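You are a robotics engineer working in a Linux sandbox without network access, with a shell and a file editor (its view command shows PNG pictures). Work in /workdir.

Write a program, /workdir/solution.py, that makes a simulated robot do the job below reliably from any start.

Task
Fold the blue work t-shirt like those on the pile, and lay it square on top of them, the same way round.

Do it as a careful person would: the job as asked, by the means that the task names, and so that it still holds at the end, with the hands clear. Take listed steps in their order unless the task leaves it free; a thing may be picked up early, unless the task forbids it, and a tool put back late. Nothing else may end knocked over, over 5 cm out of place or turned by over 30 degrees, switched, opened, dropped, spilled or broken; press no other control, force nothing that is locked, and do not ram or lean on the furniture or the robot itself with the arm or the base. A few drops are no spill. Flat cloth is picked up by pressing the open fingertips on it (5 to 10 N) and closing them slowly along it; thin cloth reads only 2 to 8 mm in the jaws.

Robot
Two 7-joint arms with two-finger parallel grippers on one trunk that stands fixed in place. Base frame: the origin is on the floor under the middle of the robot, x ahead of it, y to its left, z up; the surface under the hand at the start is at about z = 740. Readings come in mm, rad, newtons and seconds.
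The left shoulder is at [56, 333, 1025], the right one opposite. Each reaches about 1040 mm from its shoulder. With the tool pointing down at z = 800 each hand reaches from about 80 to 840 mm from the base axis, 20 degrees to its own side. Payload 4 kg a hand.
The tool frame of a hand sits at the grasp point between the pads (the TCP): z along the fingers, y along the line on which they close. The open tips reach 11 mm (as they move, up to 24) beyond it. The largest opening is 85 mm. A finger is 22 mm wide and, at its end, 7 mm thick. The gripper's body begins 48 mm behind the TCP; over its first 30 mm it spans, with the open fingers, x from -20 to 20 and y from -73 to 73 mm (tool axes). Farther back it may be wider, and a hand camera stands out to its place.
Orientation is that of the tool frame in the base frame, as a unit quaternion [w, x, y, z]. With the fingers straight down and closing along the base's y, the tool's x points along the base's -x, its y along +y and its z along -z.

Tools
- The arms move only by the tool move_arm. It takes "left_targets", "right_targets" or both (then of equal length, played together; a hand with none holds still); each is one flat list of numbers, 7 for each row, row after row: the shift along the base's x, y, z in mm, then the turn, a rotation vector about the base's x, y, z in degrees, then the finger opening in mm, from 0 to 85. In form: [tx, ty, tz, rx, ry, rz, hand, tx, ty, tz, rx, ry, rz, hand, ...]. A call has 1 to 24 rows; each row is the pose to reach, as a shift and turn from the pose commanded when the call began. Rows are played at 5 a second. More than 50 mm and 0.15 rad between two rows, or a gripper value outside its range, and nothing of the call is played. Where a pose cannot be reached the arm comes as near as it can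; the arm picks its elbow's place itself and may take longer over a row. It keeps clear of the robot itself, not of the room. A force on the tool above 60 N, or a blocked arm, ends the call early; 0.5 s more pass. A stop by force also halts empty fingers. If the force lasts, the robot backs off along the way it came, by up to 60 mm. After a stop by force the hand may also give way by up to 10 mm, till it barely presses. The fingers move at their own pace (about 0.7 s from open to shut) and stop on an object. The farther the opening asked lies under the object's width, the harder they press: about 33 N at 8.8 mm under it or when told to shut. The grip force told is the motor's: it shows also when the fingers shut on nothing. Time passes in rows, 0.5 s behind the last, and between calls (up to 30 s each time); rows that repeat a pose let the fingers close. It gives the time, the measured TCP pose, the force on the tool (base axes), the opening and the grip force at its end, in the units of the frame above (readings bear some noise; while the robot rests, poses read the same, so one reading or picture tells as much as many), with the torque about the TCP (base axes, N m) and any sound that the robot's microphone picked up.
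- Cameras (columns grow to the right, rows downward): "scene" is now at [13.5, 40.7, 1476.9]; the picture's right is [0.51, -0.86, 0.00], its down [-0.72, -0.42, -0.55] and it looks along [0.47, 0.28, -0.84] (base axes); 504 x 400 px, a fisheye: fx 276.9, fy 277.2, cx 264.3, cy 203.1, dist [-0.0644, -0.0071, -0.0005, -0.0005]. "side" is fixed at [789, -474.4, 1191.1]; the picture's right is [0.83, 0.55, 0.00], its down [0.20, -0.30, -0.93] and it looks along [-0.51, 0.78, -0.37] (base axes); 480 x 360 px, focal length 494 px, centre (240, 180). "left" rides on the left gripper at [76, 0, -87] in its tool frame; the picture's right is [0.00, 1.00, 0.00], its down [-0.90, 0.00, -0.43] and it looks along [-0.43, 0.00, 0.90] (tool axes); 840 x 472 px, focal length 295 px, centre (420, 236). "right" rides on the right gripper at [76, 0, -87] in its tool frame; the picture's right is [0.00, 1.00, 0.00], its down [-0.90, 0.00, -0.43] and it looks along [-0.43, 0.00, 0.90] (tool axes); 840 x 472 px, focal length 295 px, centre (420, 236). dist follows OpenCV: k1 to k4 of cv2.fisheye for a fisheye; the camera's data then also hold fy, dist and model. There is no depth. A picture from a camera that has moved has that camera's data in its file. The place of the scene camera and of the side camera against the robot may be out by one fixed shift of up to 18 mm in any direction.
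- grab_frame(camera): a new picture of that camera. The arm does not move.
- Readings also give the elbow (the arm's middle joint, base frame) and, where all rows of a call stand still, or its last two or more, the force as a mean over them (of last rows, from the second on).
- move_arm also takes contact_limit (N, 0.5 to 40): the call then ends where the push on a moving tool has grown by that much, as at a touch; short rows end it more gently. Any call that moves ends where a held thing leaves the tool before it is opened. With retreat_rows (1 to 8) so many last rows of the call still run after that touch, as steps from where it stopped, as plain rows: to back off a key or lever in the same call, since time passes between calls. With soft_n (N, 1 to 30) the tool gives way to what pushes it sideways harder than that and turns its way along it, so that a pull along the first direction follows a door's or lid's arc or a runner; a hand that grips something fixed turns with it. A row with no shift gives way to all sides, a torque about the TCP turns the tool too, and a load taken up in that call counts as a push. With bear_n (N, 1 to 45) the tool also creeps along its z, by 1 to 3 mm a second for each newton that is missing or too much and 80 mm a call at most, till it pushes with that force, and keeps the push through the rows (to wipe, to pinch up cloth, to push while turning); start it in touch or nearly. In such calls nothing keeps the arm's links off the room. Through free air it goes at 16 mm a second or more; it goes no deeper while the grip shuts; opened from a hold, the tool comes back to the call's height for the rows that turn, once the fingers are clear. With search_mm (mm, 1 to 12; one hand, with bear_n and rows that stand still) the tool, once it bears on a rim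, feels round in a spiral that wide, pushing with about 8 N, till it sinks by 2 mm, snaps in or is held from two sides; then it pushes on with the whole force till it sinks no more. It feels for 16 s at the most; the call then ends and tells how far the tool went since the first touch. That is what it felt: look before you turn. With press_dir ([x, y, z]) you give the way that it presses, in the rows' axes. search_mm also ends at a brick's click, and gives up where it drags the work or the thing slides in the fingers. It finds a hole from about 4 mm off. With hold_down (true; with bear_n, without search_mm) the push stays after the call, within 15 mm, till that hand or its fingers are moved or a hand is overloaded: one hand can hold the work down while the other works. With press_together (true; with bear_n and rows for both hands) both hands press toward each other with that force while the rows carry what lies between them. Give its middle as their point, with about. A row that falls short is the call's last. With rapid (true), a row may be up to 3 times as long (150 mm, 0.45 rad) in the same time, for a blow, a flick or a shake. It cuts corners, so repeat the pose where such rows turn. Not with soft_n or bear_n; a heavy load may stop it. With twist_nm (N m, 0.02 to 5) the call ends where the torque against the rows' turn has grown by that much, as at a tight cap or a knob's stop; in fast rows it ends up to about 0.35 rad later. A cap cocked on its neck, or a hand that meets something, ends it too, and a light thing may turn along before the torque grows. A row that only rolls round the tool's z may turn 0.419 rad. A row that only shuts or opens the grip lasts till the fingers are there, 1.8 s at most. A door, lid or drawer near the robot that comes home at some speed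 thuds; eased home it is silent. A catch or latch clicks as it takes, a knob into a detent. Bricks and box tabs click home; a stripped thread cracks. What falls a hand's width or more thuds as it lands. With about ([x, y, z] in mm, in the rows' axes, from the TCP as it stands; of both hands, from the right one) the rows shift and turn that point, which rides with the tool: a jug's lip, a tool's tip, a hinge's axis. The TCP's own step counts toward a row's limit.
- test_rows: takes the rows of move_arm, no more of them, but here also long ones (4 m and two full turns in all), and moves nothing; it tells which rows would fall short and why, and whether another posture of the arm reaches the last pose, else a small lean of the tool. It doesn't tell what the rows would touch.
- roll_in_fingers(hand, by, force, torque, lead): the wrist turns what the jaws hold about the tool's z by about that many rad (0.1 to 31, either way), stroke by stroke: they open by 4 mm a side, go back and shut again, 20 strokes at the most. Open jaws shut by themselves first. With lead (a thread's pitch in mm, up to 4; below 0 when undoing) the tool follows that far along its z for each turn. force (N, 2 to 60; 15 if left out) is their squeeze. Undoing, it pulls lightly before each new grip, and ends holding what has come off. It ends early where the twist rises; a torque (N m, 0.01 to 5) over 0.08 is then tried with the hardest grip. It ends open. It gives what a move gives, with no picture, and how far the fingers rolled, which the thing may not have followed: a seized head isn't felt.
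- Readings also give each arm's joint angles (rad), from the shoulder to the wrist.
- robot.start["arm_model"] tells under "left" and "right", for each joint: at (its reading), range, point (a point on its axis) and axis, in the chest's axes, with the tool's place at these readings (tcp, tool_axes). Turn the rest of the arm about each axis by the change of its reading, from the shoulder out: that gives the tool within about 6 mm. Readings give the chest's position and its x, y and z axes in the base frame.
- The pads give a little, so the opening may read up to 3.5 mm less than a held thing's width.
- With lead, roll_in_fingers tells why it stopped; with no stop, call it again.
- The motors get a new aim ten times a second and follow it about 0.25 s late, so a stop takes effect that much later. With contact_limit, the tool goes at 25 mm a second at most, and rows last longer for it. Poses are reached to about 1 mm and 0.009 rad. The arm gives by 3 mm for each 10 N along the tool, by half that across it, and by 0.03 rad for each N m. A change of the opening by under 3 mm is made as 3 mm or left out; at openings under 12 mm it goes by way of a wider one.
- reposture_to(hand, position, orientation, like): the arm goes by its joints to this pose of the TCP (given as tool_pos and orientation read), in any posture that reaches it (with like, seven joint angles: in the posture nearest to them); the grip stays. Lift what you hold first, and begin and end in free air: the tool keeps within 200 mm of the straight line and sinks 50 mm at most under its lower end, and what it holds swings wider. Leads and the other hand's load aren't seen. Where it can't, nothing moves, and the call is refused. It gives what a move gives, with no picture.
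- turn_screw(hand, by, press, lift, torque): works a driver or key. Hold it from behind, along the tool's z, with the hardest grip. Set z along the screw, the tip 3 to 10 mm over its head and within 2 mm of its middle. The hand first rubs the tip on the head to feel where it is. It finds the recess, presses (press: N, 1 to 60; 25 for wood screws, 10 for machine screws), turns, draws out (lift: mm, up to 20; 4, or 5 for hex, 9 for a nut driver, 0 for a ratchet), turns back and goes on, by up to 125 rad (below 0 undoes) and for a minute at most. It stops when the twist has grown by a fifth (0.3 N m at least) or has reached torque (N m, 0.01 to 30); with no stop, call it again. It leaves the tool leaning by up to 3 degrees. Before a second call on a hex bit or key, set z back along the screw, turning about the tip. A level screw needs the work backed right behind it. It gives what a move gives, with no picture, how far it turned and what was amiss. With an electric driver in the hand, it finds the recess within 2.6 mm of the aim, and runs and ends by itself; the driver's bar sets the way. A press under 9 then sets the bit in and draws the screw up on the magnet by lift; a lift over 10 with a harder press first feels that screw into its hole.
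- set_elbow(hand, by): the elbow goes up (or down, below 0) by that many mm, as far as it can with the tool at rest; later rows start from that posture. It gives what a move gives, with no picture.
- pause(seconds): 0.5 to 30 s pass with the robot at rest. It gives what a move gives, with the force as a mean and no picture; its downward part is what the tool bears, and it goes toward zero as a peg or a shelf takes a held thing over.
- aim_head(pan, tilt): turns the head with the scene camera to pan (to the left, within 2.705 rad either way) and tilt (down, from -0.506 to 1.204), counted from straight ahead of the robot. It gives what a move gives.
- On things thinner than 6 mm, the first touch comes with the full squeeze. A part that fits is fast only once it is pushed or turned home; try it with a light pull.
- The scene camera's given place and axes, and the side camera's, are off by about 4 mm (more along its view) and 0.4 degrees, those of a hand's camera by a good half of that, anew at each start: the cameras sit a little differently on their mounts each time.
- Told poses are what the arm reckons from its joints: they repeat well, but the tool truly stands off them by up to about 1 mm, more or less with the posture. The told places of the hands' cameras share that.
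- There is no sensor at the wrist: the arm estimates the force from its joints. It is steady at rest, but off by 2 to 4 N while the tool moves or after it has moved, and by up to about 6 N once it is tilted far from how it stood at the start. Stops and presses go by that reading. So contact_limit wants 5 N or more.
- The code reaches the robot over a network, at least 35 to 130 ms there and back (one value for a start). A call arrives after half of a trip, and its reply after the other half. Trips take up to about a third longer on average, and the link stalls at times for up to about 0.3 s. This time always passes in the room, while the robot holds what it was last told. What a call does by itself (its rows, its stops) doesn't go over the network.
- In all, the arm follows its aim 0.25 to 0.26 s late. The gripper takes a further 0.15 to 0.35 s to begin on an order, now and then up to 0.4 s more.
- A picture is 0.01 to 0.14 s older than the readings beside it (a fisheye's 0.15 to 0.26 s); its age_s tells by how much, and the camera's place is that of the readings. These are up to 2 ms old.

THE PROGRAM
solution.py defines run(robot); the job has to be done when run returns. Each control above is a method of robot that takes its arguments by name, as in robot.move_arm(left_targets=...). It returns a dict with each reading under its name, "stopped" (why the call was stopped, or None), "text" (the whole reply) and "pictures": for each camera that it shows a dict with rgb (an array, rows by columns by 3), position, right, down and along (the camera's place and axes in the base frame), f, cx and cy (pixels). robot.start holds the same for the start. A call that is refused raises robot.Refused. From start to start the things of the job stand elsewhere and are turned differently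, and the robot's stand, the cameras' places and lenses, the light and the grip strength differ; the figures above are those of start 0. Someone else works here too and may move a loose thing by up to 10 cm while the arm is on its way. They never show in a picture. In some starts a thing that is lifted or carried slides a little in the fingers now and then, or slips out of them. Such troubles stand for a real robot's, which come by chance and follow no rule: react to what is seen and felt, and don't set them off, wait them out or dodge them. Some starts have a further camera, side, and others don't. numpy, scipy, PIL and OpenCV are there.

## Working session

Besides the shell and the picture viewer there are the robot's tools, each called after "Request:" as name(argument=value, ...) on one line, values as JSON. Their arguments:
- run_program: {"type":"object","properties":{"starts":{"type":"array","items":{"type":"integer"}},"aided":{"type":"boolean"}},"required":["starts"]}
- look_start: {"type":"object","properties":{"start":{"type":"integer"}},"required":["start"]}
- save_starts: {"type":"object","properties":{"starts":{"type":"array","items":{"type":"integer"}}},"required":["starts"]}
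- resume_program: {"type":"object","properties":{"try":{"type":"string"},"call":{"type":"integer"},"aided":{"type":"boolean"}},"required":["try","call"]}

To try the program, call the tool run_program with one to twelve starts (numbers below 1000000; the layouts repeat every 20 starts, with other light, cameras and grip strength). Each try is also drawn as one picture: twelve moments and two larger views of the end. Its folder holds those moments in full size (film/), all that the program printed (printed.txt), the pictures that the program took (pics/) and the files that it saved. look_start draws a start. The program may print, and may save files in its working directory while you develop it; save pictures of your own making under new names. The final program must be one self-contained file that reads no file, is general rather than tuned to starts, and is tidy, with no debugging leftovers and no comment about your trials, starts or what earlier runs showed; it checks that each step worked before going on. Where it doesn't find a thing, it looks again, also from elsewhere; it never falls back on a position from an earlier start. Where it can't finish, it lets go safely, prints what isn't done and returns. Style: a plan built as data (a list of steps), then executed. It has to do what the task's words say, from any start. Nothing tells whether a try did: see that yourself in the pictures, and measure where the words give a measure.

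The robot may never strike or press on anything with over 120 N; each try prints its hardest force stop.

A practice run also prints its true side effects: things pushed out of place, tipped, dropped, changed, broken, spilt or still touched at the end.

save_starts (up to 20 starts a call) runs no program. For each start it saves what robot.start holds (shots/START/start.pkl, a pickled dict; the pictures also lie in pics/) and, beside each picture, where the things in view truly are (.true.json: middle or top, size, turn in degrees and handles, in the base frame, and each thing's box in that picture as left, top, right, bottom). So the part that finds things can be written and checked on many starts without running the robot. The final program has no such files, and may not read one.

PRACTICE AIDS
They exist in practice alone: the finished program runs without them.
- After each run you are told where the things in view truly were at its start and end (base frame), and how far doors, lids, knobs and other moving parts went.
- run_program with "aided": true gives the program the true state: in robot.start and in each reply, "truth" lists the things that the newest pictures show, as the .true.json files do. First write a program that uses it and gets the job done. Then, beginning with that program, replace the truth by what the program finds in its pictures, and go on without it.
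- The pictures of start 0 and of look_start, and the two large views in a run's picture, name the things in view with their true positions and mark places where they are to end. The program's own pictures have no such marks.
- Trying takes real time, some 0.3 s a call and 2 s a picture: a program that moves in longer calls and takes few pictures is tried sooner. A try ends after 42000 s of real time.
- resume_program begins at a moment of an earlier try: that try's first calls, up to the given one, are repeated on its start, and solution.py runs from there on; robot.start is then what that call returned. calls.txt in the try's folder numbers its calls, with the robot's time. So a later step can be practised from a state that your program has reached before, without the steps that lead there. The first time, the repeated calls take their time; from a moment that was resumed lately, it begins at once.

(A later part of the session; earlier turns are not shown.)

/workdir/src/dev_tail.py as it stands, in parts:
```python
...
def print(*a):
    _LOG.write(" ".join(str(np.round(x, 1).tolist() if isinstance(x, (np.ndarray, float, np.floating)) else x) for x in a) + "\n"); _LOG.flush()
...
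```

```bash
cd /workdir && cat src/b_vision.py
```

```text
# -------------------------------------------------------------------- vision

CELL = 2.0
GRID = np.stack(np.meshgrid(np.arange(100, 1100, CELL), np.arange(-1200, 1000, CELL), indexing="ij"), -1)
LAST_FREE_ROW = 280         # below this row of a hand's picture come its fingers


def cell_of(points):
    cells = np.round((np.asarray(points)[..., :2] - GRID[0, 0]) / CELL).astype(int)
    return tuple(np.moveaxis(np.clip(cells, 0, np.array(GRID.shape[:2]) - 1), -1, 0))


def filled(polygon):
    mask = np.zeros(GRID.shape[:2], np.uint8)
    return cv2.fillPoly(mask, [np.int32(np.stack(cell_of(polygon)[::-1], -1))], 1) > 0


def grown(mask, by):
    return ndimage.distance_transform_edt(~mask) * CELL <= by


def blobs(mask, least_area):
    """The connected parts of a mask, the largest first."""
    labels, _ = ndimage.label(mask)
    areas = np.bincount(labels.ravel())[1:] * CELL ** 2
    return [labels == i + 1 for i in np.argsort(-areas) if areas[i] >= least_area]


class TopView:
    """Pictures laid flat on one level and joined into a map."""

    def __init__(self, pictures, level):
        self.eyes = np.array([picture["position"] for picture in pictures], float)
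        self.level = level
        self.rgb = np.zeros(GRID.shape[:2] + (3,), np.float32)
        best = np.zeros(GRID.shape[:2])
        for picture in pictures:
            rays = np.dstack([GRID, np.full(best.shape, level)]) - picture["position"]
            depth = np.maximum(rays @ picture["along"], 1)
            column = picture["cx"] + picture["f"] * (rays @ picture["right"]) / depth
            row = picture["cy"] + picture["f"] * (rays @ picture["down"]) / depth
            rgb = np.float32(picture["rgb"])
            margin = np.min([column, rgb.shape[1] - 1 - column, row, LAST_FREE_ROW - row], axis=0)
            better = margin > best
            self.rgb[better] = cv2.remap(rgb, np.float32(column), np.float32(row), cv2.INTER_LINEAR)[better]
            best = np.maximum(best, margin)
        self.seen = best > 0
        red, green, blue = np.moveaxis(self.rgb, -1, 0)
        self.warmth = (red - blue) / (red + blue + 20)
        cloth_warmth = np.median(np.append(self.warmth[self.warmth < -0.25], -0.25))
        dye = ndimage.binary_opening((self.warmth < 0.42 * cloth_warmth) & (blue > green))
        self.cloth = ndimage.binary_fill_holes(dye)
        self.logo = self.cloth & ~dye & (green > 1.5 * np.median(green[dye] if dye.any() else 0))

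    def hidden_by(self, corners, top):
        """What a block with these corners, standing on the map's level, covers in it."""
        tops = [eye[:2] + (corners - eye[:2]) * (eye[2] - self.level) / (eye[2] - top) for eye in self.eyes]
        return filled(cv2.convexHull(np.float32(np.vstack([corners, *tops])))[:, 0])

    def surface_around(self, mask):
        """The stretch of bare top, of one colour, that a thing lies on, with the thing."""
        ring = grown(mask, 40) & ~grown(self.cloth, 10) & self.seen
        hue = self.rgb[..., 0] / (self.rgb[..., 1] + 10)
        alike = self.seen
        for colour, spread in ((self.warmth, 0.07), (hue, 0.12)):
            alike = alike & (np.abs(colour - np.median(colour[ring])) < spread)
        top = blobs(ndimage.binary_opening(alike | grown(mask, 20), iterations=3), 0)[0]
        return ~np.any(blobs(~top, 2500), axis=0)


Box = namedtuple("Box", "frame length width")


class Shape:
    """A piece of cloth as seen from above."""

    def __init__(self, mask):
        self.mask, self.points = mask, GRID[mask]
        self.centre, self.area = self.points.mean(axis=0), len(self.points) * CELL ** 2
        self.depth = ndimage.distance_transform_edt(mask) * CELL

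    def farthest(self, angle, inset=0.0):
        """The point farthest along a heading of those that lie at least inset inside."""
        points = GRID[self.depth > inset]
        along = points @ toward(angle)
        return points[along > along.max() - CELL].mean(axis=0)

    def reach(self, origins, direction):
        """How far the cloth goes on from each origin in a direction."""
        inside = self.mask[cell_of(np.asarray(origins)[..., None, :] + np.outer(np.arange(800), direction))]
        return np.argmin(inside, axis=-1).astype(float)

    def across(self, frame, u, band):
        """How far the cloth goes to the left and to the right of a frame's axis, over a band around u."""
        along = frame.at(u + np.arange(-band / 2, band / 2 + 1, 10))
        return np.array([np.median(self.reach(along, side * frame.v)) for side in (1, -1)])

    def corners(self, angle, inset=0.0):
        """The left and the right corner, as seen along a heading, of the end that lies the other way."""
        for _ in range(2):
            left, right = self.farthest(angle + 135), self.farthest(angle - 135)
            angle = heading(left - right) - 90
        return self.farthest(angle + 135, inset), self.farthest(angle - 135, inset)

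    def spine(self):
        """The line of symmetry of a shirt that lies with its collar away: a frame at the collar, and the length."""
        frame, along = Frame(self.centre, 0), np.arange(-340, 341, 10.0)
        for _ in range(3):
            left, right = (self.reach(frame.at(along), side * frame.v) for side in (1, -1))
            back, front = (np.median(self.reach(frame.at(0, [-60, 0, 60]), side * frame.u)) for side in (-1, 1))
            rows = (along > 50 - back) & (along < front - 70)
            slope, offset = stats.siegelslopes((left - right)[rows] / 2, along[rows])[:2]
            frame = frame.moved(0, offset, np.degrees(slope))
        top = self.reach(frame.at(0, np.arange(-100, 101, 5.0)), frame.u).max()
        return frame.moved(top), top + back

    def collar_offset(self, frame):
        """How far to the left of the spine the collar's middle lies, going by its two tips; 0 if they do not show."""
        across = np.arange(-170, 171, 2.0)
        outline = self.reach(frame.at(-130, across), frame.u)
        sharpness = np.minimum(2 * outline[9:-9] - outline[:-18] - outline[18:], 35)
        middle, half = np.meshgrid(np.arange(-50, 51, 2.0), np.arange(56, 71, 2.0))
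        score = sum(np.interp(middle + side * half, across[9:-9], sharpness) for side in (1, -1))
        return middle.flat[np.argmax(score)] if score.max() > 36 else 0.0

    def box(self, frame):
        """The rectangle of a folded shirt around a rough frame; it takes in the collar's tips."""
        along = np.arange(-100, 101, 10.0)
        for _ in range(3):
            left, right = (self.reach(frame.at(along), side * frame.v) for side in (1, -1))
            front, back = (self.reach(frame.at(0, along), side * frame.u) for side in (1, -1))
            slope = np.mean([np.median(edge[10:] - edge[:-10]) for edge in (left, -right, back)]) / 100
            front, back, left, right = front.max(), np.median(back), np.median(left), np.median(right)
            frame = Frame(frame.at((front - back) / 2, (left - right) / 2), frame.angle + np.degrees(slope))
        return Box(frame, front + back, left + right)
```

```bash
cd /workdir && sed -n 268,292p src/c_steps.py; cat dev/looks.py dev/ends.py dev/res.py; cat src/dev_tail.py; cat dev/build.sh; ls runs | tail -30
```

```text
    across = np.subtract(*shirt.corners(0))
    return shirt.area > 110000 and 300 < np.linalg.norm(across) < 540 and abs(heading(across) - 90) < 35


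def open_by_sleeves(job):
    """Lifts the heap by its two loose ends and draws it out, so that the hem comes to lie in front."""
    heap = job.shirt
    if is_spread(heap):
        return
    angle = heading(np.subtract(*heap.corners(0))) - 90
    job.pinch({"left": Grip(heap.farthest(angle + 150, 17), 0), "right": Grip(heap.farthest(angle - 125, 11), 0)}, 40)
    origin = np.array([job.near, job.middle, job.table])
    job.arms.move({hand: [job.arms.raised(hand, 180)] + [Way(origin + point) for point in path[:2]]
                   for hand, path in OPENING.items()}, rest=2)
    job.arms.move({hand: [Way(origin + point) for point in path[2:]] for hand, path in OPENING.items()})
    job.release(HANDS, 40)
    if not is_spread(job.see_shirt()):
        raise Trouble("the hem does not lie open")


def hem_travel(job):
    """How far the hem has to go up for the fold to leave the length of those on the pile."""
    return 2 * (LENGTH - BITE - job.pile.length - 4)


# usage: looks.py RUN cols width start[:from[:to]]...   mosaics of each look, in the T frame
exec(open('/workdir/dev/vt.py').read())
def looks(run,k):
    fs=[f for f in sorted(glob.glob(f'/workdir/runs/{run}_start{k}/pics/*_right.json')) if '/000_' not in f]
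    fs=[f for f in fs if json.load(open(f))['position'][2]>1290]
    return [(fs[i].split('/')[-1][:3],[geo.load(f[:-5]+'.png') for f in fs[i:i+2]]) for i in range(0,len(fs)-1,2)]
if __name__=='__main__':
    run,n,w=sys.argv[1],int(sys.argv[2]),int(sys.argv[3]); ims=[];lab=[]
    for a in sys.argv[4:]:
        a=[int(x) for x in a.split(':')]; k=a[0]; dx,dy=OFF[k%20]
        for name,P in looks(run,k)[(a[1] if len(a)>1 else 4):(a[2] if len(a)>2 else None)]:
            pile=P[0]['position'][1]-dy<-100 and OFF[k%20][1]>-560 and abs(P[0]['position'][1]-70)>5
            y=P[0]['position'][1]-dy if pile else 85
            v=TopView(P,795 if pile else 745); c=Canvas(v.rgb,220+dx,1010+dx,y-400+dy,y+400+dy,1.0,0.7)
            ims.append(geo.grid(c.im[:,:,::-1],220,1010,y-400,y+400,1.0)); lab.append(f'{k}:{name}')
        while len(ims)%n and os.environ.get('PAD'): ims.append(ims[-1]*0); lab.append('')
    mont(ims,'/workdir/v/m.png',n,w,lab)
# usage: ends.py RUN width start...  : the end on the pile (T frame) with the outline of the pile as first seen (green) and its true box (yellow)
exec(open('/workdir/dev/looks.py').read().split("if __name__")[0])
run,w=sys.argv[1],int(sys.argv[2]); ims=[];lab=[]
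def pile_mask(P,z,c):
    v=TopView(P,z); m=[m for m in blobs(v.cloth,30000) if m[cell_of(c)]]
    return v,(m[0] if m else None)
for a in sys.argv[3:]:
    r,k=(a.split('_') if '_' in a else (run,a)); k=int(k); dx,dy=OFF[k%20]; L=looks(r,k); T=Frame((481+dx,-352+dy),1)
    v0,m0=pile_mask(L[1][1],769,T.origin); name,P=L[-1]; v,m=pile_mask(P,790,T.origin)
    c=Canvas(v.rgb,220+dx,740+dx,-572+dy,-132+dy,0.66,0.7); c.mask(m0)
    c.line(T.at(np.array([-186,-186,186,186]),np.array([-143,143,143,-143])),(0,255,255),True)
    ims.append(c.im); lab.append(f'{a}:{name}')
    for tag,mm in (('pile',m0),('end',m)):
        if mm is None: continue
        s=Shape(mm); b=s.box(T); u,vv=T.local(s.points).T; U,V=b.frame.local(s.points).T
        print(a,tag,f'box {b.length:.0f}x{b.width:.0f} at',np.round(T.local(b.frame.origin)),f'turn {b.frame.angle-1:.1f} | extent u {u.min():.0f} {u.max():.0f} v {vv.min():.0f} {vv.max():.0f} | own {np.ptp(U):.0f}x{np.ptp(V):.0f} fill {len(u)*4/np.ptp(U)/np.ptp(V):.2f}')
mont(ims,'/workdir/v/m.png',min(len(ims),3),w,lab)
# usage: res.py start first_step last_step [extra code file]  -> solution.py for resume_program
import sys
exec(open('/workdir/dev/vt.py').read().split("def pics")[0].split("exec(compile")[1].split("\n",1)[1])
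k,first,last=int(sys.argv[1]),sys.argv[2],sys.argv[3]; dx,dy=OFF[k%20]
src=''.join(open('/workdir/src/'+f).read() for f in ('a_base.py','b_vision.py','c_steps.py'))
extra=open(sys.argv[4]).read() if len(sys.argv)>4 else ''
src+=f'''
def survey(job):
    job.table, job.pile_top = 741.0, 778.0
    job.pile = Box(Frame(({481+dx}, {-351+dy}), 0.5), 357.0, 275.0)
    job.near, job.far, job.left, job.right = {299+dx}, {990+dx}, {460+dy}, {-203+dy}
    job.middle, job.open_x = (job.left + job.right) / 2, job.near + 400
    job.arms.at["right"] = job.arms.at["right"]._replace(yaw=0)
    job.see_shirt()
    job.room = Shape(job.view.surface_around(job.shirt.mask)).depth
{extra}
_names = [s.__name__ for _, s in PLAN]
PLAN[:] = [("setup", survey)] + [(n, globals()[s.__name__]) for n, s in PLAN[_names.index("{first}"):_names.index("{last}") + 1]]
if "lay_on_pile" not in [s.__name__ for _, s in PLAN]: PLAN.append(("end", lambda job: None)); lay_on_pile = PLAN[-1][1]
VARIANTS, _POSES = {{}}, {{}}
'''+open('/workdir/src/dev_tail.py').read()
open('/workdir/solution.py','w').write(src)

# ======================= development only =======================
import time as _time, traceback as _tb
_LOG = open("log.txt", "w")
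def print(*a):
    _LOG.write(" ".join(str(np.round(x, 1).tolist() if isinstance(x, (np.ndarray, float, np.floating)) else x) for x in a) + "\n"); _LOG.flush()
class _Spy:
    def __init__(s, robot):
        s._r, s.start, s.Refused, s._n, s._t = robot, robot.start, robot.Refused, 0, _time.time()
    def __getattr__(s, name):
        def call(**kw):
            import sys
            f, names = sys._getframe(1), []
            while f and len(names) < 2:
                if f.f_code.co_name not in ("_play", "move", "<genexpr>", "call", "picture", "set_fingers", "<dictcomp>", "press", "shut_slowly", "_call", "take"): names.append(f.f_code.co_name)
                f = f.f_back
            if names[-1] == "lay_on_pile" and not getattr(_Spy, "aimed", 0):
                _Spy.aimed = 1; s._r.aim_head(pan=-0.65, tilt=0.6); s._n += 1
            r = getattr(s._r, name)(**kw); s._n += 1
            if name == "aim_head": return r
            if name == "grab_frame":
                for t in r.get("truth", []) or []:
                    if "work" in t["name"] and r["pictures"][kw["camera"]]["along"][0] > 0 and r["pictures"][kw["camera"]]["position"][2] > 1300:
                        print("     truth", {k: np.round(v).astype(int).tolist() for k, v in t.items() if k in ("centre", "size", "own_corners", "neck", "top_z", "yaw")}, t.get("lies_open"), "pic", s._n)
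                return r
            out = f"{s._n} [{names[1] if len(names) > 1 else ''}.{names[0]}] real {_time.time() - s._t:.0f} t {r['t']:.1f} " + ("TOUCH" if "changed by" in (r["stopped"] or "") else (r["stopped"] or "")[:80])
            for h in HANDS:
                if h + "_targets" in kw or kw.get("hand") == h:
                    w, x, y, z = r[h + "_orientation"]; R = Rotation.from_quat([x, y, z, w])
                    out += f" | {h[0]} {np.round(np.array(r[h + '_tool_pos']) + R.apply([0, 0, TIP])).astype(int).tolist()} lean {np.degrees(np.arccos(min(1, -R.apply([0, 0, 1])[2]))):.0f} F {r[h + '_wrist_force']} w {r[h + '_grip_width']} g {r[h + '_finger_force']}"
                    j = r[h + "_joint angles"]
                    if max(abs(j[0]), abs(j[2]), abs(j[4]), abs(j[6]) - 0.8) > 2 or j[1] < -0.5: out += f" J {np.round(j, 1).tolist()}"
            extra = [l for l in r["text"].split("\n") if "short" in l or "sound" in l or "microphone" in l or "could not" in l]
            print(out, *(extra or ()))
            if names[0] == "carry" and kw["left_targets"][-7:] == kw["left_targets"][-14:-7]: s._r.grab_frame(camera="scene"); s._n += 1
            return r
        return call
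_run = run
def run(robot):
    p = list(robot.start["left_tool_pos"]) + list(robot.start["right_tool_pos"])
    k = min(_POSES, key=lambda k: sum(abs(a - b) for a, b in zip(_POSES[k], p)), default=None)
    globals().update(VARIANTS.get(k, {}))
    print("variant", k, VARIANTS.get(k))
    try:
        _run(_Spy(robot))
    except Exception:
        print(_tb.format_exc())
#!/bin/bash
cd /workdir/src
python3 - > /tmp/poses.py <<'X'
import pickle
exec(open('variants.py').read())
print('_POSES =', {k: [float(x) for h in ('left', 'right') for x in pickle.load(open(f'../shots/{k}/start.pkl', 'rb'))[h + '_tool_pos']] for k in VARIANTS})
X
cat a_base.py b_vision.py c_steps.py variants.py /tmp/poses.py dev_tail.py > ../solution.py
031_start127
031_start130
031_start135
032_start0
032_start1
032_start15
032_start18
032_start19
032_start6
033_start120
033_start121
033_start124
033_start138
033_start146
033_start155
034_start0
034_start1
034_start15
034_start19
034_start4
034_start6
035_start128
035_start139
035_start142
035_start143
035_start147
035_start150
036_start150
037_start150
038_start150
```

```bash
cd /workdir && PAD=1 python3 dev/looks.py 035 8 245 128:4:12 143:4:12 150:4:12 142:4:12 147:4:12 139:4:12 2>&1 | tail -5
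```

```text
(no output)
```

View /workdir/v/m.png

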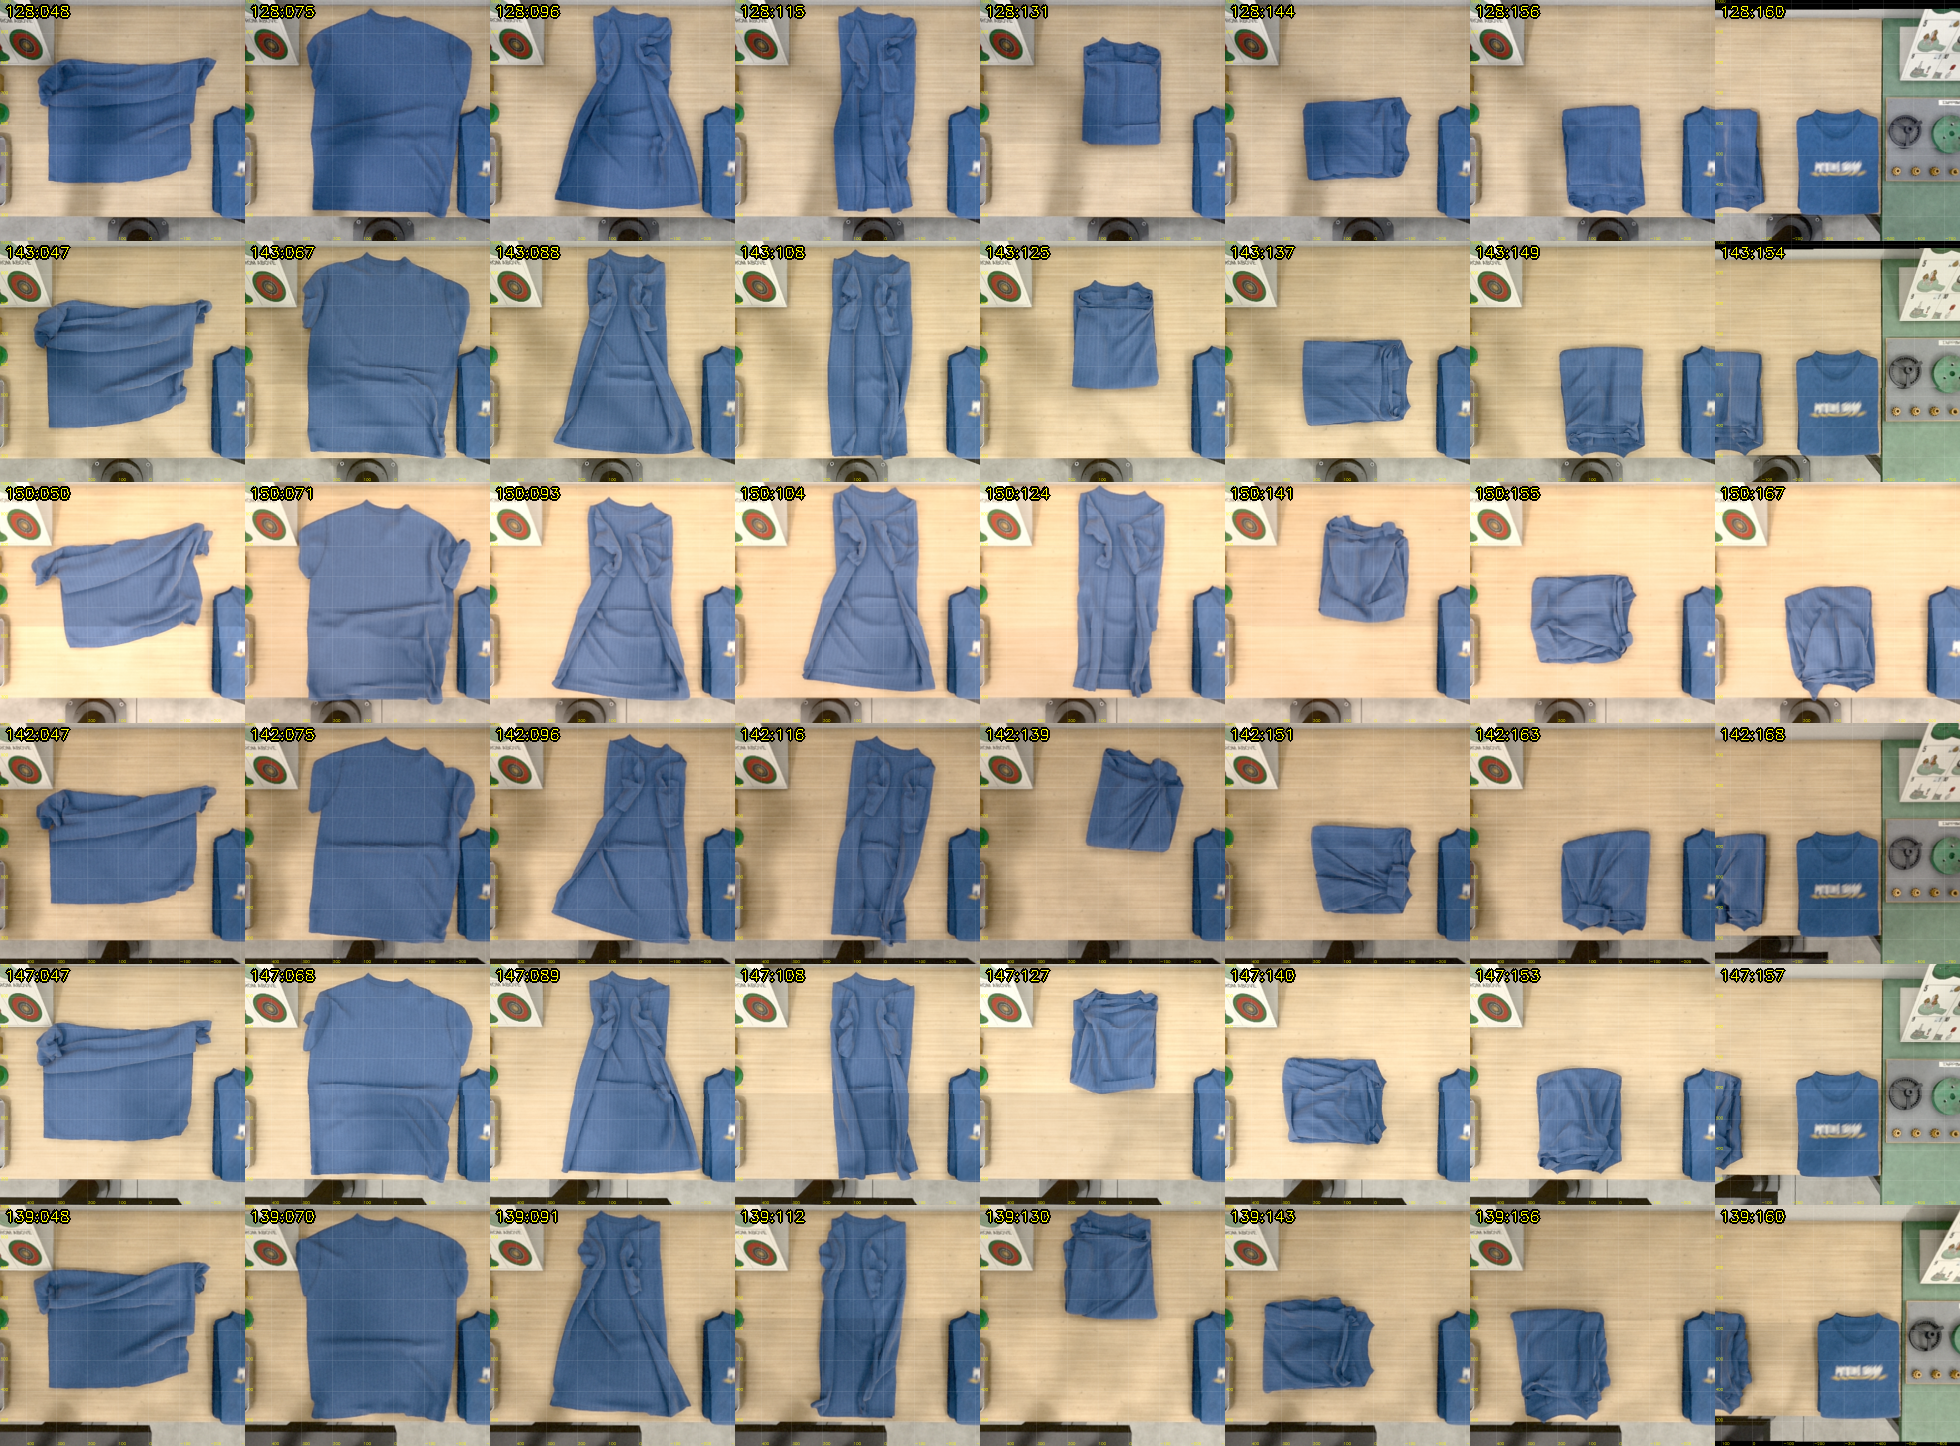

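```bash
cd /workdir && python3 dev/looks.py 035 4 480 128:4:6 143:4:6 150:4:6 142:4:6 147:4:6 139:4:6 2>&1 | tail -5; sed -n 1,80p runs/035_start128/calls.txt | cut -c1-110
```

```text
1 6.7 s reposture_to
2 17.4 s reposture_to
3 18.6 s move_arm
4 18.8 s grab_frame
5 20.4 s move_arm
6 20.6 s grab_frame
7 24.9 s move_arm
8 28.5 s move_arm
9 29.8 s move_arm
10 32.4 s move_arm
11 32.6 s grab_frame
12 33.8 s move_arm
13 34.0 s grab_frame
14 38.1 s move_arm
15 38.2 s grab_frame
16 40.5 s move_arm
17 40.6 s grab_frame
18 44.5 s move_arm
19 46.7 s move_arm
20 47.9 s move_arm
21 51.0 s move_arm
22 51.1 s grab_frame
23 52.6 s move_arm
24 52.7 s grab_frame
25 57.1 s move_arm
26 57.2 s grab_frame
27 57.5 s grab_frame
28 58.9 s move_arm
29 60.1 s move_arm
30 63.0 s move_arm
31 68.2 s move_arm
32 72.5 s move_arm
33 73.9 s move_arm
34 76.2 s move_arm
35 82.2 s move_arm
36 82.3 s grab_frame
37 83.9 s move_arm
38 84.1 s grab_frame
39 88.2 s move_arm
40 88.4 s grab_frame
41 88.6 s grab_frame
42 90.8 s move_arm
43 92.0 s move_arm
44 99.7 s move_arm
45 102.2 s move_arm
46 103.8 s move_arm
47 105.8 s move_arm
48 107.0 s move_arm
49 108.2 s move_arm
50 119.7 s move_arm
51 125.5 s move_arm
52 127.1 s move_arm
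53 132.6 s move_arm
54 134.1 s move_arm
55 135.7 s move_arm
56 138.7 s move_arm
57 138.8 s grab_frame
58 140.3 s move_arm
59 140.4 s grab_frame
60 145.2 s move_arm
61 145.4 s grab_frame
62 145.7 s grab_frame
63 147.2 s move_arm
64 148.4 s move_arm
65 156.1 s move_arm
66 157.3 s move_arm
67 159.6 s move_arm
68 161.7 s move_arm
69 164.6 s move_arm
70 167.7 s move_arm
71 168.9 s move_arm
72 171.7 s move_arm
73 176.1 s move_arm
74 176.2 s grab_frame
75 177.8 s move_arm
76 177.9 s grab_frame
77 182.2 s move_arm
78 182.3 s grab_frame
79 182.6 s grab_frame
80 184.0 s move_arm
```

View /workdir/v/m.png

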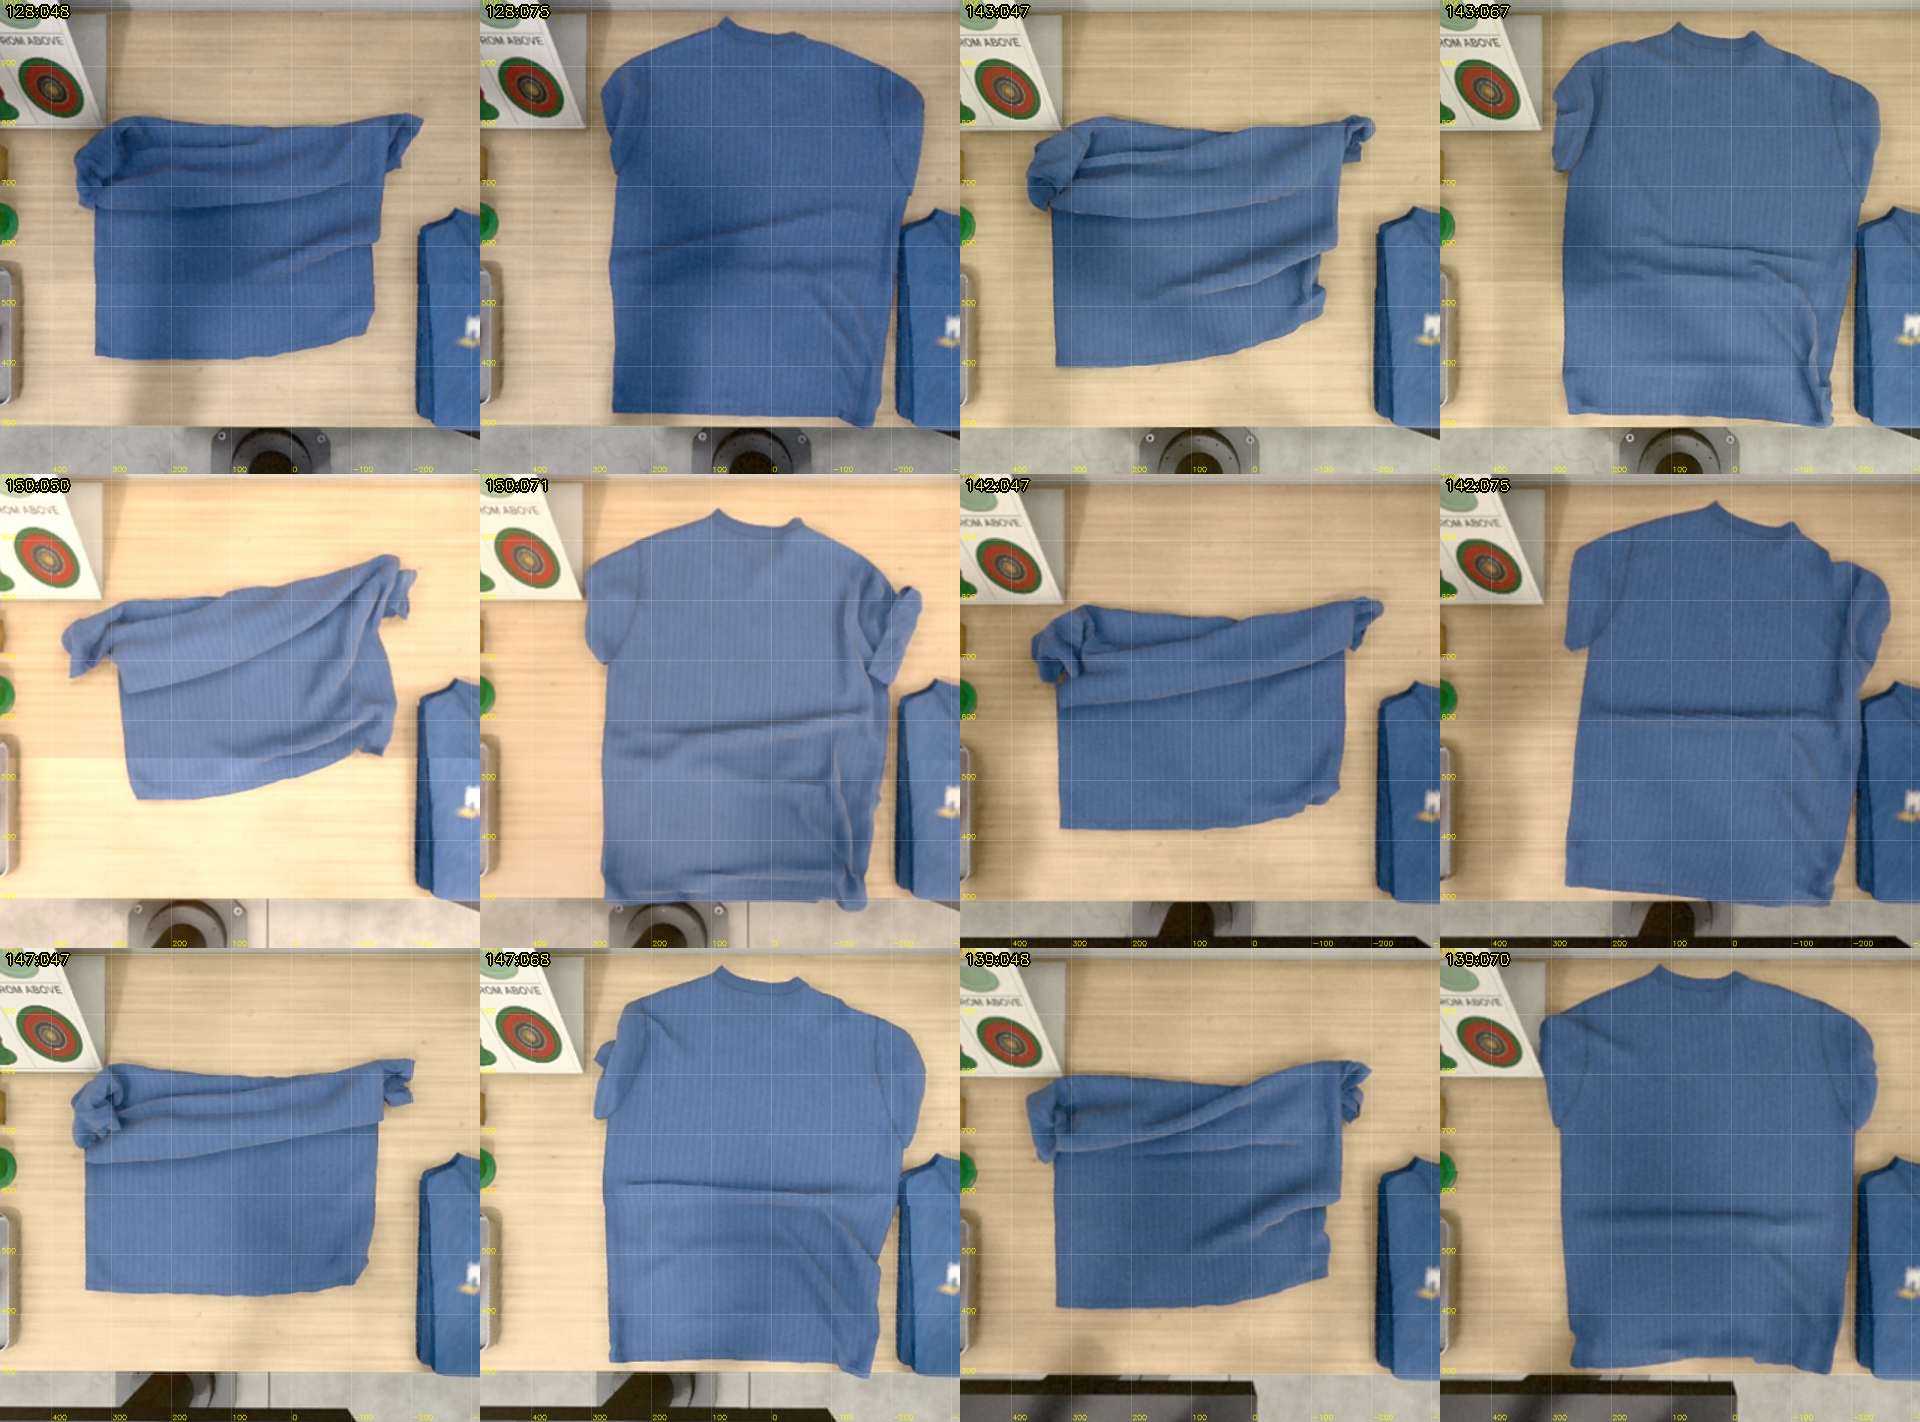

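```bash
cd /workdir && ls runs/035_start143/pics | grep png | tr '\n' ' ' | cut -c1-1500; echo; ls runs/035_start143/film; ls runs | tr '\n' ' '; cat dev/zoom.py; cat dev/lg.sh; cat src/variants.py
```

```text
000_left.png 000_right.png 000_scene.png 000_side.png 006_right.png 008_right.png 015_right.png 017_right.png 020_right.png 022_right.png 029_right.png 031_right.png 034_left.png 035_right.png 047_right.png 049_right.png 052_left.png 053_right.png 067_right.png 069_right.png 072_left.png 073_right.png 088_right.png 090_right.png 092_left.png 093_right.png 108_right.png 111_right.png 113_left.png 114_right.png 125_right.png 127_right.png 129_left.png 130_right.png 137_right.png 139_right.png 141_left.png 142_right.png 149_right.png 151_right.png 154_right.png 156_right.png 159_left.png 160_right.png 172_right.png 174_right.png 

00_0s.png
01_23s.png
02_43s.png
03_64s.png
04_88s.png
05_109s.png
06_123s.png
07_154s.png
08_182s.png
09_219s.png
10_265s.png
11_305s.png
002_start0 003_start0 003_start12 003_start17 003_start3 004_start0 004_start11 004_start12 004_start13 004_start17 004_start3 004_start4 004_start8 005_start0 005_start11 005_start12 005_start13 005_start17 005_start8 006_start0 006_start11 006_start12 006_start13 006_start17 006_start8 007_start0 007_start10 007_start11 007_start12 007_start13 007_start17 007_start2 007_start3 007_start4 007_start5 007_start8 007_start9 008_start12 009_start4 010_start4 011_start4 012_start4 013_start10 013_start15 013_start6 014_start0 014_start10 014_start12 014_start13 014_start4 014_start6 015_start4 016_start0 016_start1 016_start10 016_start11 016_start2 016_start3 016_start4 016_start5 016_start6 016_start7 016_start8 016_start9 017_start21 017_start22 017_start25 017_start27 017_start28 017_start29 017_start31 017_start35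 017_start36 017_start37 017_start38 017_start39 018_start40 018_start41 018_start42 018_start44 018_start52 018_start59 020_start60 020_start62 020_start63 020_start64 020_start65 020_start68 021_start42 022_start44 023_start60 023_start62 023_start63 023_start64 023_start65 023_start68 024_start1 024_start15 024_start18 024_start19 024_start4 024_start6 026_start80 026_start81 026_start82 026_start84 026_start95 026_start99 028_start100 028_start101 028_start102 028_start104 028_start115 028_start119 029_start10 029_start102 029_start104 029_start2 029_start3 029_start7 030_start0 030_start102 030_start104 030_start115 030_start3 030_start7 031_start122 031_start123 031_start126 031_start127 031_start130 031_start135 032_start0 032_start1 032_start15 032_start18 032_start19 032_start6 033_start120 033_start121 033_start124 033_start138 033_start146 033_start155 034_start0 034_start1 034_start15 034_start19 034_start4 034_start6 035_start128 035_start139 035_start142 035_start143 035_start147 035_start150 036_start150 037_start150 038_start150 # usage: zoom.py cols width RUN_k:i[,i..] ... : looks around the shirt
exec(open('/workdir/dev/collar3.py').read().split("if __name__=='__main__':\n  ims")[0])
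n,w=int(sys.argv[1]),int(sys.argv[2]); ims=[];lab=[]
for a in sys.argv[3:]:
    a,ii=a.split(':'); r,k=a.split('_'); k=int(k); dx,dy=OFF[k%20]; L=looks(r,k)
    for i in map(int,ii.split(',')):
        v,s=shirt_of(L[i][1],dx,dy); y=round((s.centre[1]-dy)/10)*10; H=int(os.environ.get('H',220))
        c=Canvas(v.rgb,260+dx,1010+dx,y-H+dy,y+H+dy,0.8,0.7)
        ims.append(geo.grid(c.im[:,:,::-1],260,1010,y-H,y+H,0.8)); lab.append(f'{k}:{L[i][0]}')
mont(ims,'/workdir/v/m.png',n,w,lab)
#!/bin/bash
r=$1; shift
for k in "$@"; do echo "== $k"; sed -E 's/real [0-9]+ //; s/F \[[^]]*\] //g' /workdir/runs/${r}_start$k/log.txt | grep -vE "take_pictures|\.release\]|set_down\] " | sed -E "s/'own_corners'/oc/; s/'//g" | cut -c1-230; done
VARIANTS = {102: {}, 104: {}, 3: {}, 0: {}, 7: {}, 115: {}}
```

```bash
cd /workdir && for r in runs/03[1-5]_start*; do t=$(sed -n 31p $r/calls.txt | cut -d' ' -f2); echo $r $t $(ls $r/film | tr '\n' ' ' | cut -c1-80); done; nproc
```

```text
runs/031_start122 68.6 00_0s.png 01_23s.png 02_42s.png 03_67s.png 04_86s.png 05_104s.png 06_125s.png 07
runs/031_start123 70.0 00_0s.png 01_23s.png 02_43s.png 03_75s.png 04_96s.png 05_115s.png 06_136s.png 07
runs/031_start126 67.7 00_0s.png 01_20s.png 02_33s.png 03_54s.png 04_79s.png 05_103s.png 06_116s.png 07
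runs/031_start127 68.8 00_0s.png 01_20s.png 02_47s.png 03_73s.png 04_95s.png 05_124s.png 06_161s.png 07
runs/031_start130 64.3 00_0s.png 01_26s.png 02_44s.png 03_69s.png 04_94s.png 05_116s.png 06_155s.png 07
runs/031_start135 73.7 00_0s.png 01_21s.png 02_47s.png 03_74s.png 04_93s.png 05_125s.png 06_152s.png 07
runs/032_start0 99.9 00_0s.png 01_24s.png 02_41s.png 03_56s.png 04_73s.png 05_95s.png 06_115s.png 07_
runs/032_start1 100.2 00_0s.png 01_19s.png 02_38s.png 03_60s.png 04_83s.png 05_106s.png 06_131s.png 07
runs/032_start15 104.5 00_0s.png 01_21s.png 02_42s.png 03_71s.png 04_96s.png 05_119s.png 06_150s.png 07
runs/032_start18 99.5 00_0s.png 01_20s.png 02_39s.png 03_66s.png 04_91s.png 05_113s.png 06_138s.png 07
runs/032_start19 100.8 00_0s.png 01_20s.png 02_39s.png 03_68s.png 04_92s.png 05_115s.png 06_143s.png 07
runs/032_start6 103.5 00_0s.png 01_20s.png 02_45s.png 03_62s.png 04_86s.png 05_110s.png 06_145s.png 07
runs/033_start120 69.3 00_0s.png 01_25s.png 02_43s.png 03_68s.png 04_87s.png 05_112s.png 06_135s.png 07
runs/033_start121 64.5 00_0s.png 01_20s.png 02_45s.png 03_69s.png 04_92s.png 05_111s.png 06_147s.png 07
runs/033_start124 67.2 00_0s.png 01_24s.png 02_42s.png 03_62s.png 04_81s.png 05_108s.png 06_129s.png 07
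runs/033_start138 65.0 00_0s.png 01_20s.png 02_46s.png 03_70s.png 04_92s.png 05_123s.png 06_148s.png 07
runs/033_start146 67.7 00_0s.png 01_27s.png 02_46s.png 03_78s.png 04_109s.png 05_135s.png 06_166s.png 0
runs/033_start155 69.8 00_0s.png 01_21s.png 02_48s.png 03_70s.png 04_90s.png 05_126s.png 06_154s.png 07
runs/034_start0 58.4 00_0s.png 01_6s.png 02_17s.png 03_17s.png 04_23s.png 05_31s.png 06_37s.png 07_43
runs/034_start1 56.0 00_0s.png 01_5s.png 02_13s.png 03_13s.png 04_20s.png 05_27s.png 06_33s.png 07_39
runs/034_start15 56.8 00_0s.png 01_6s.png 02_13s.png 03_21s.png 04_28s.png 05_34s.png 06_34s.png 07_40
runs/034_start19 55.4 00_0s.png 01_6s.png 02_13s.png 03_13s.png 04_20s.png 05_28s.png 06_34s.png 07_40
runs/034_start4 59.8 00_0s.png 01_6s.png 02_16s.png 03_23s.png 04_30s.png 05_36s.png 06_36s.png 07_42
runs/034_start6 57.1 00_0s.png 01_6s.png 02_13s.png 03_20s.png 04_27s.png 05_33s.png 06_33s.png 07_39
runs/035_start128 68.2 00_0s.png 01_25s.png 02_44s.png 03_63s.png 04_82s.png 05_106s.png 06_134s.png 07
runs/035_start139 67.6 00_0s.png 01_20s.png 02_40s.png 03_63s.png 04_91s.png 05_119s.png 06_159s.png 07
runs/035_start142 67.5 00_0s.png 01_24s.png 02_45s.png 03_63s.png 04_87s.png 05_112s.png 06_143s.png 07
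runs/035_start143 68.0 00_0s.png 01_23s.png 02_43s.png 03_64s.png 04_88s.png 05_109s.png 06_123s.png 07
runs/035_start147 67.8 00_0s.png 01_28s.png 02_45s.png 03_72s.png 04_101s.png 05_126s.png 06_164s.png 0
runs/035_start150 61.5 00_0s.png 01_19s.png 02_44s.png 03_66s.png 04_88s.png 05_108s.png 06_142s.png 07
2
```

```bash
cd /workdir && python3 - <<'X'
from PIL import Image
fs=['033_start120/film/03_68s.png','033_start155/film/03_70s.png','031_start122/film/03_67s.png','035_start147/film/03_72s.png','031_start135/film/03_74s.png','035_start150/film/03_66s.png']
ims=[Image.open('runs/'+f).convert('RGB') for f in fs]
print(ims[0].size)
w,h=ims[0].size; s=640/w
M=Image.new('RGB',(640*3,int(h*s)*2))
for i,im in enumerate(ims): M.paste(im.resize((640,int(h*s))),(i%3*640,i//3*int(h*s)))
M.save('v/m.png')
X
```

```text
(640, 400)
```

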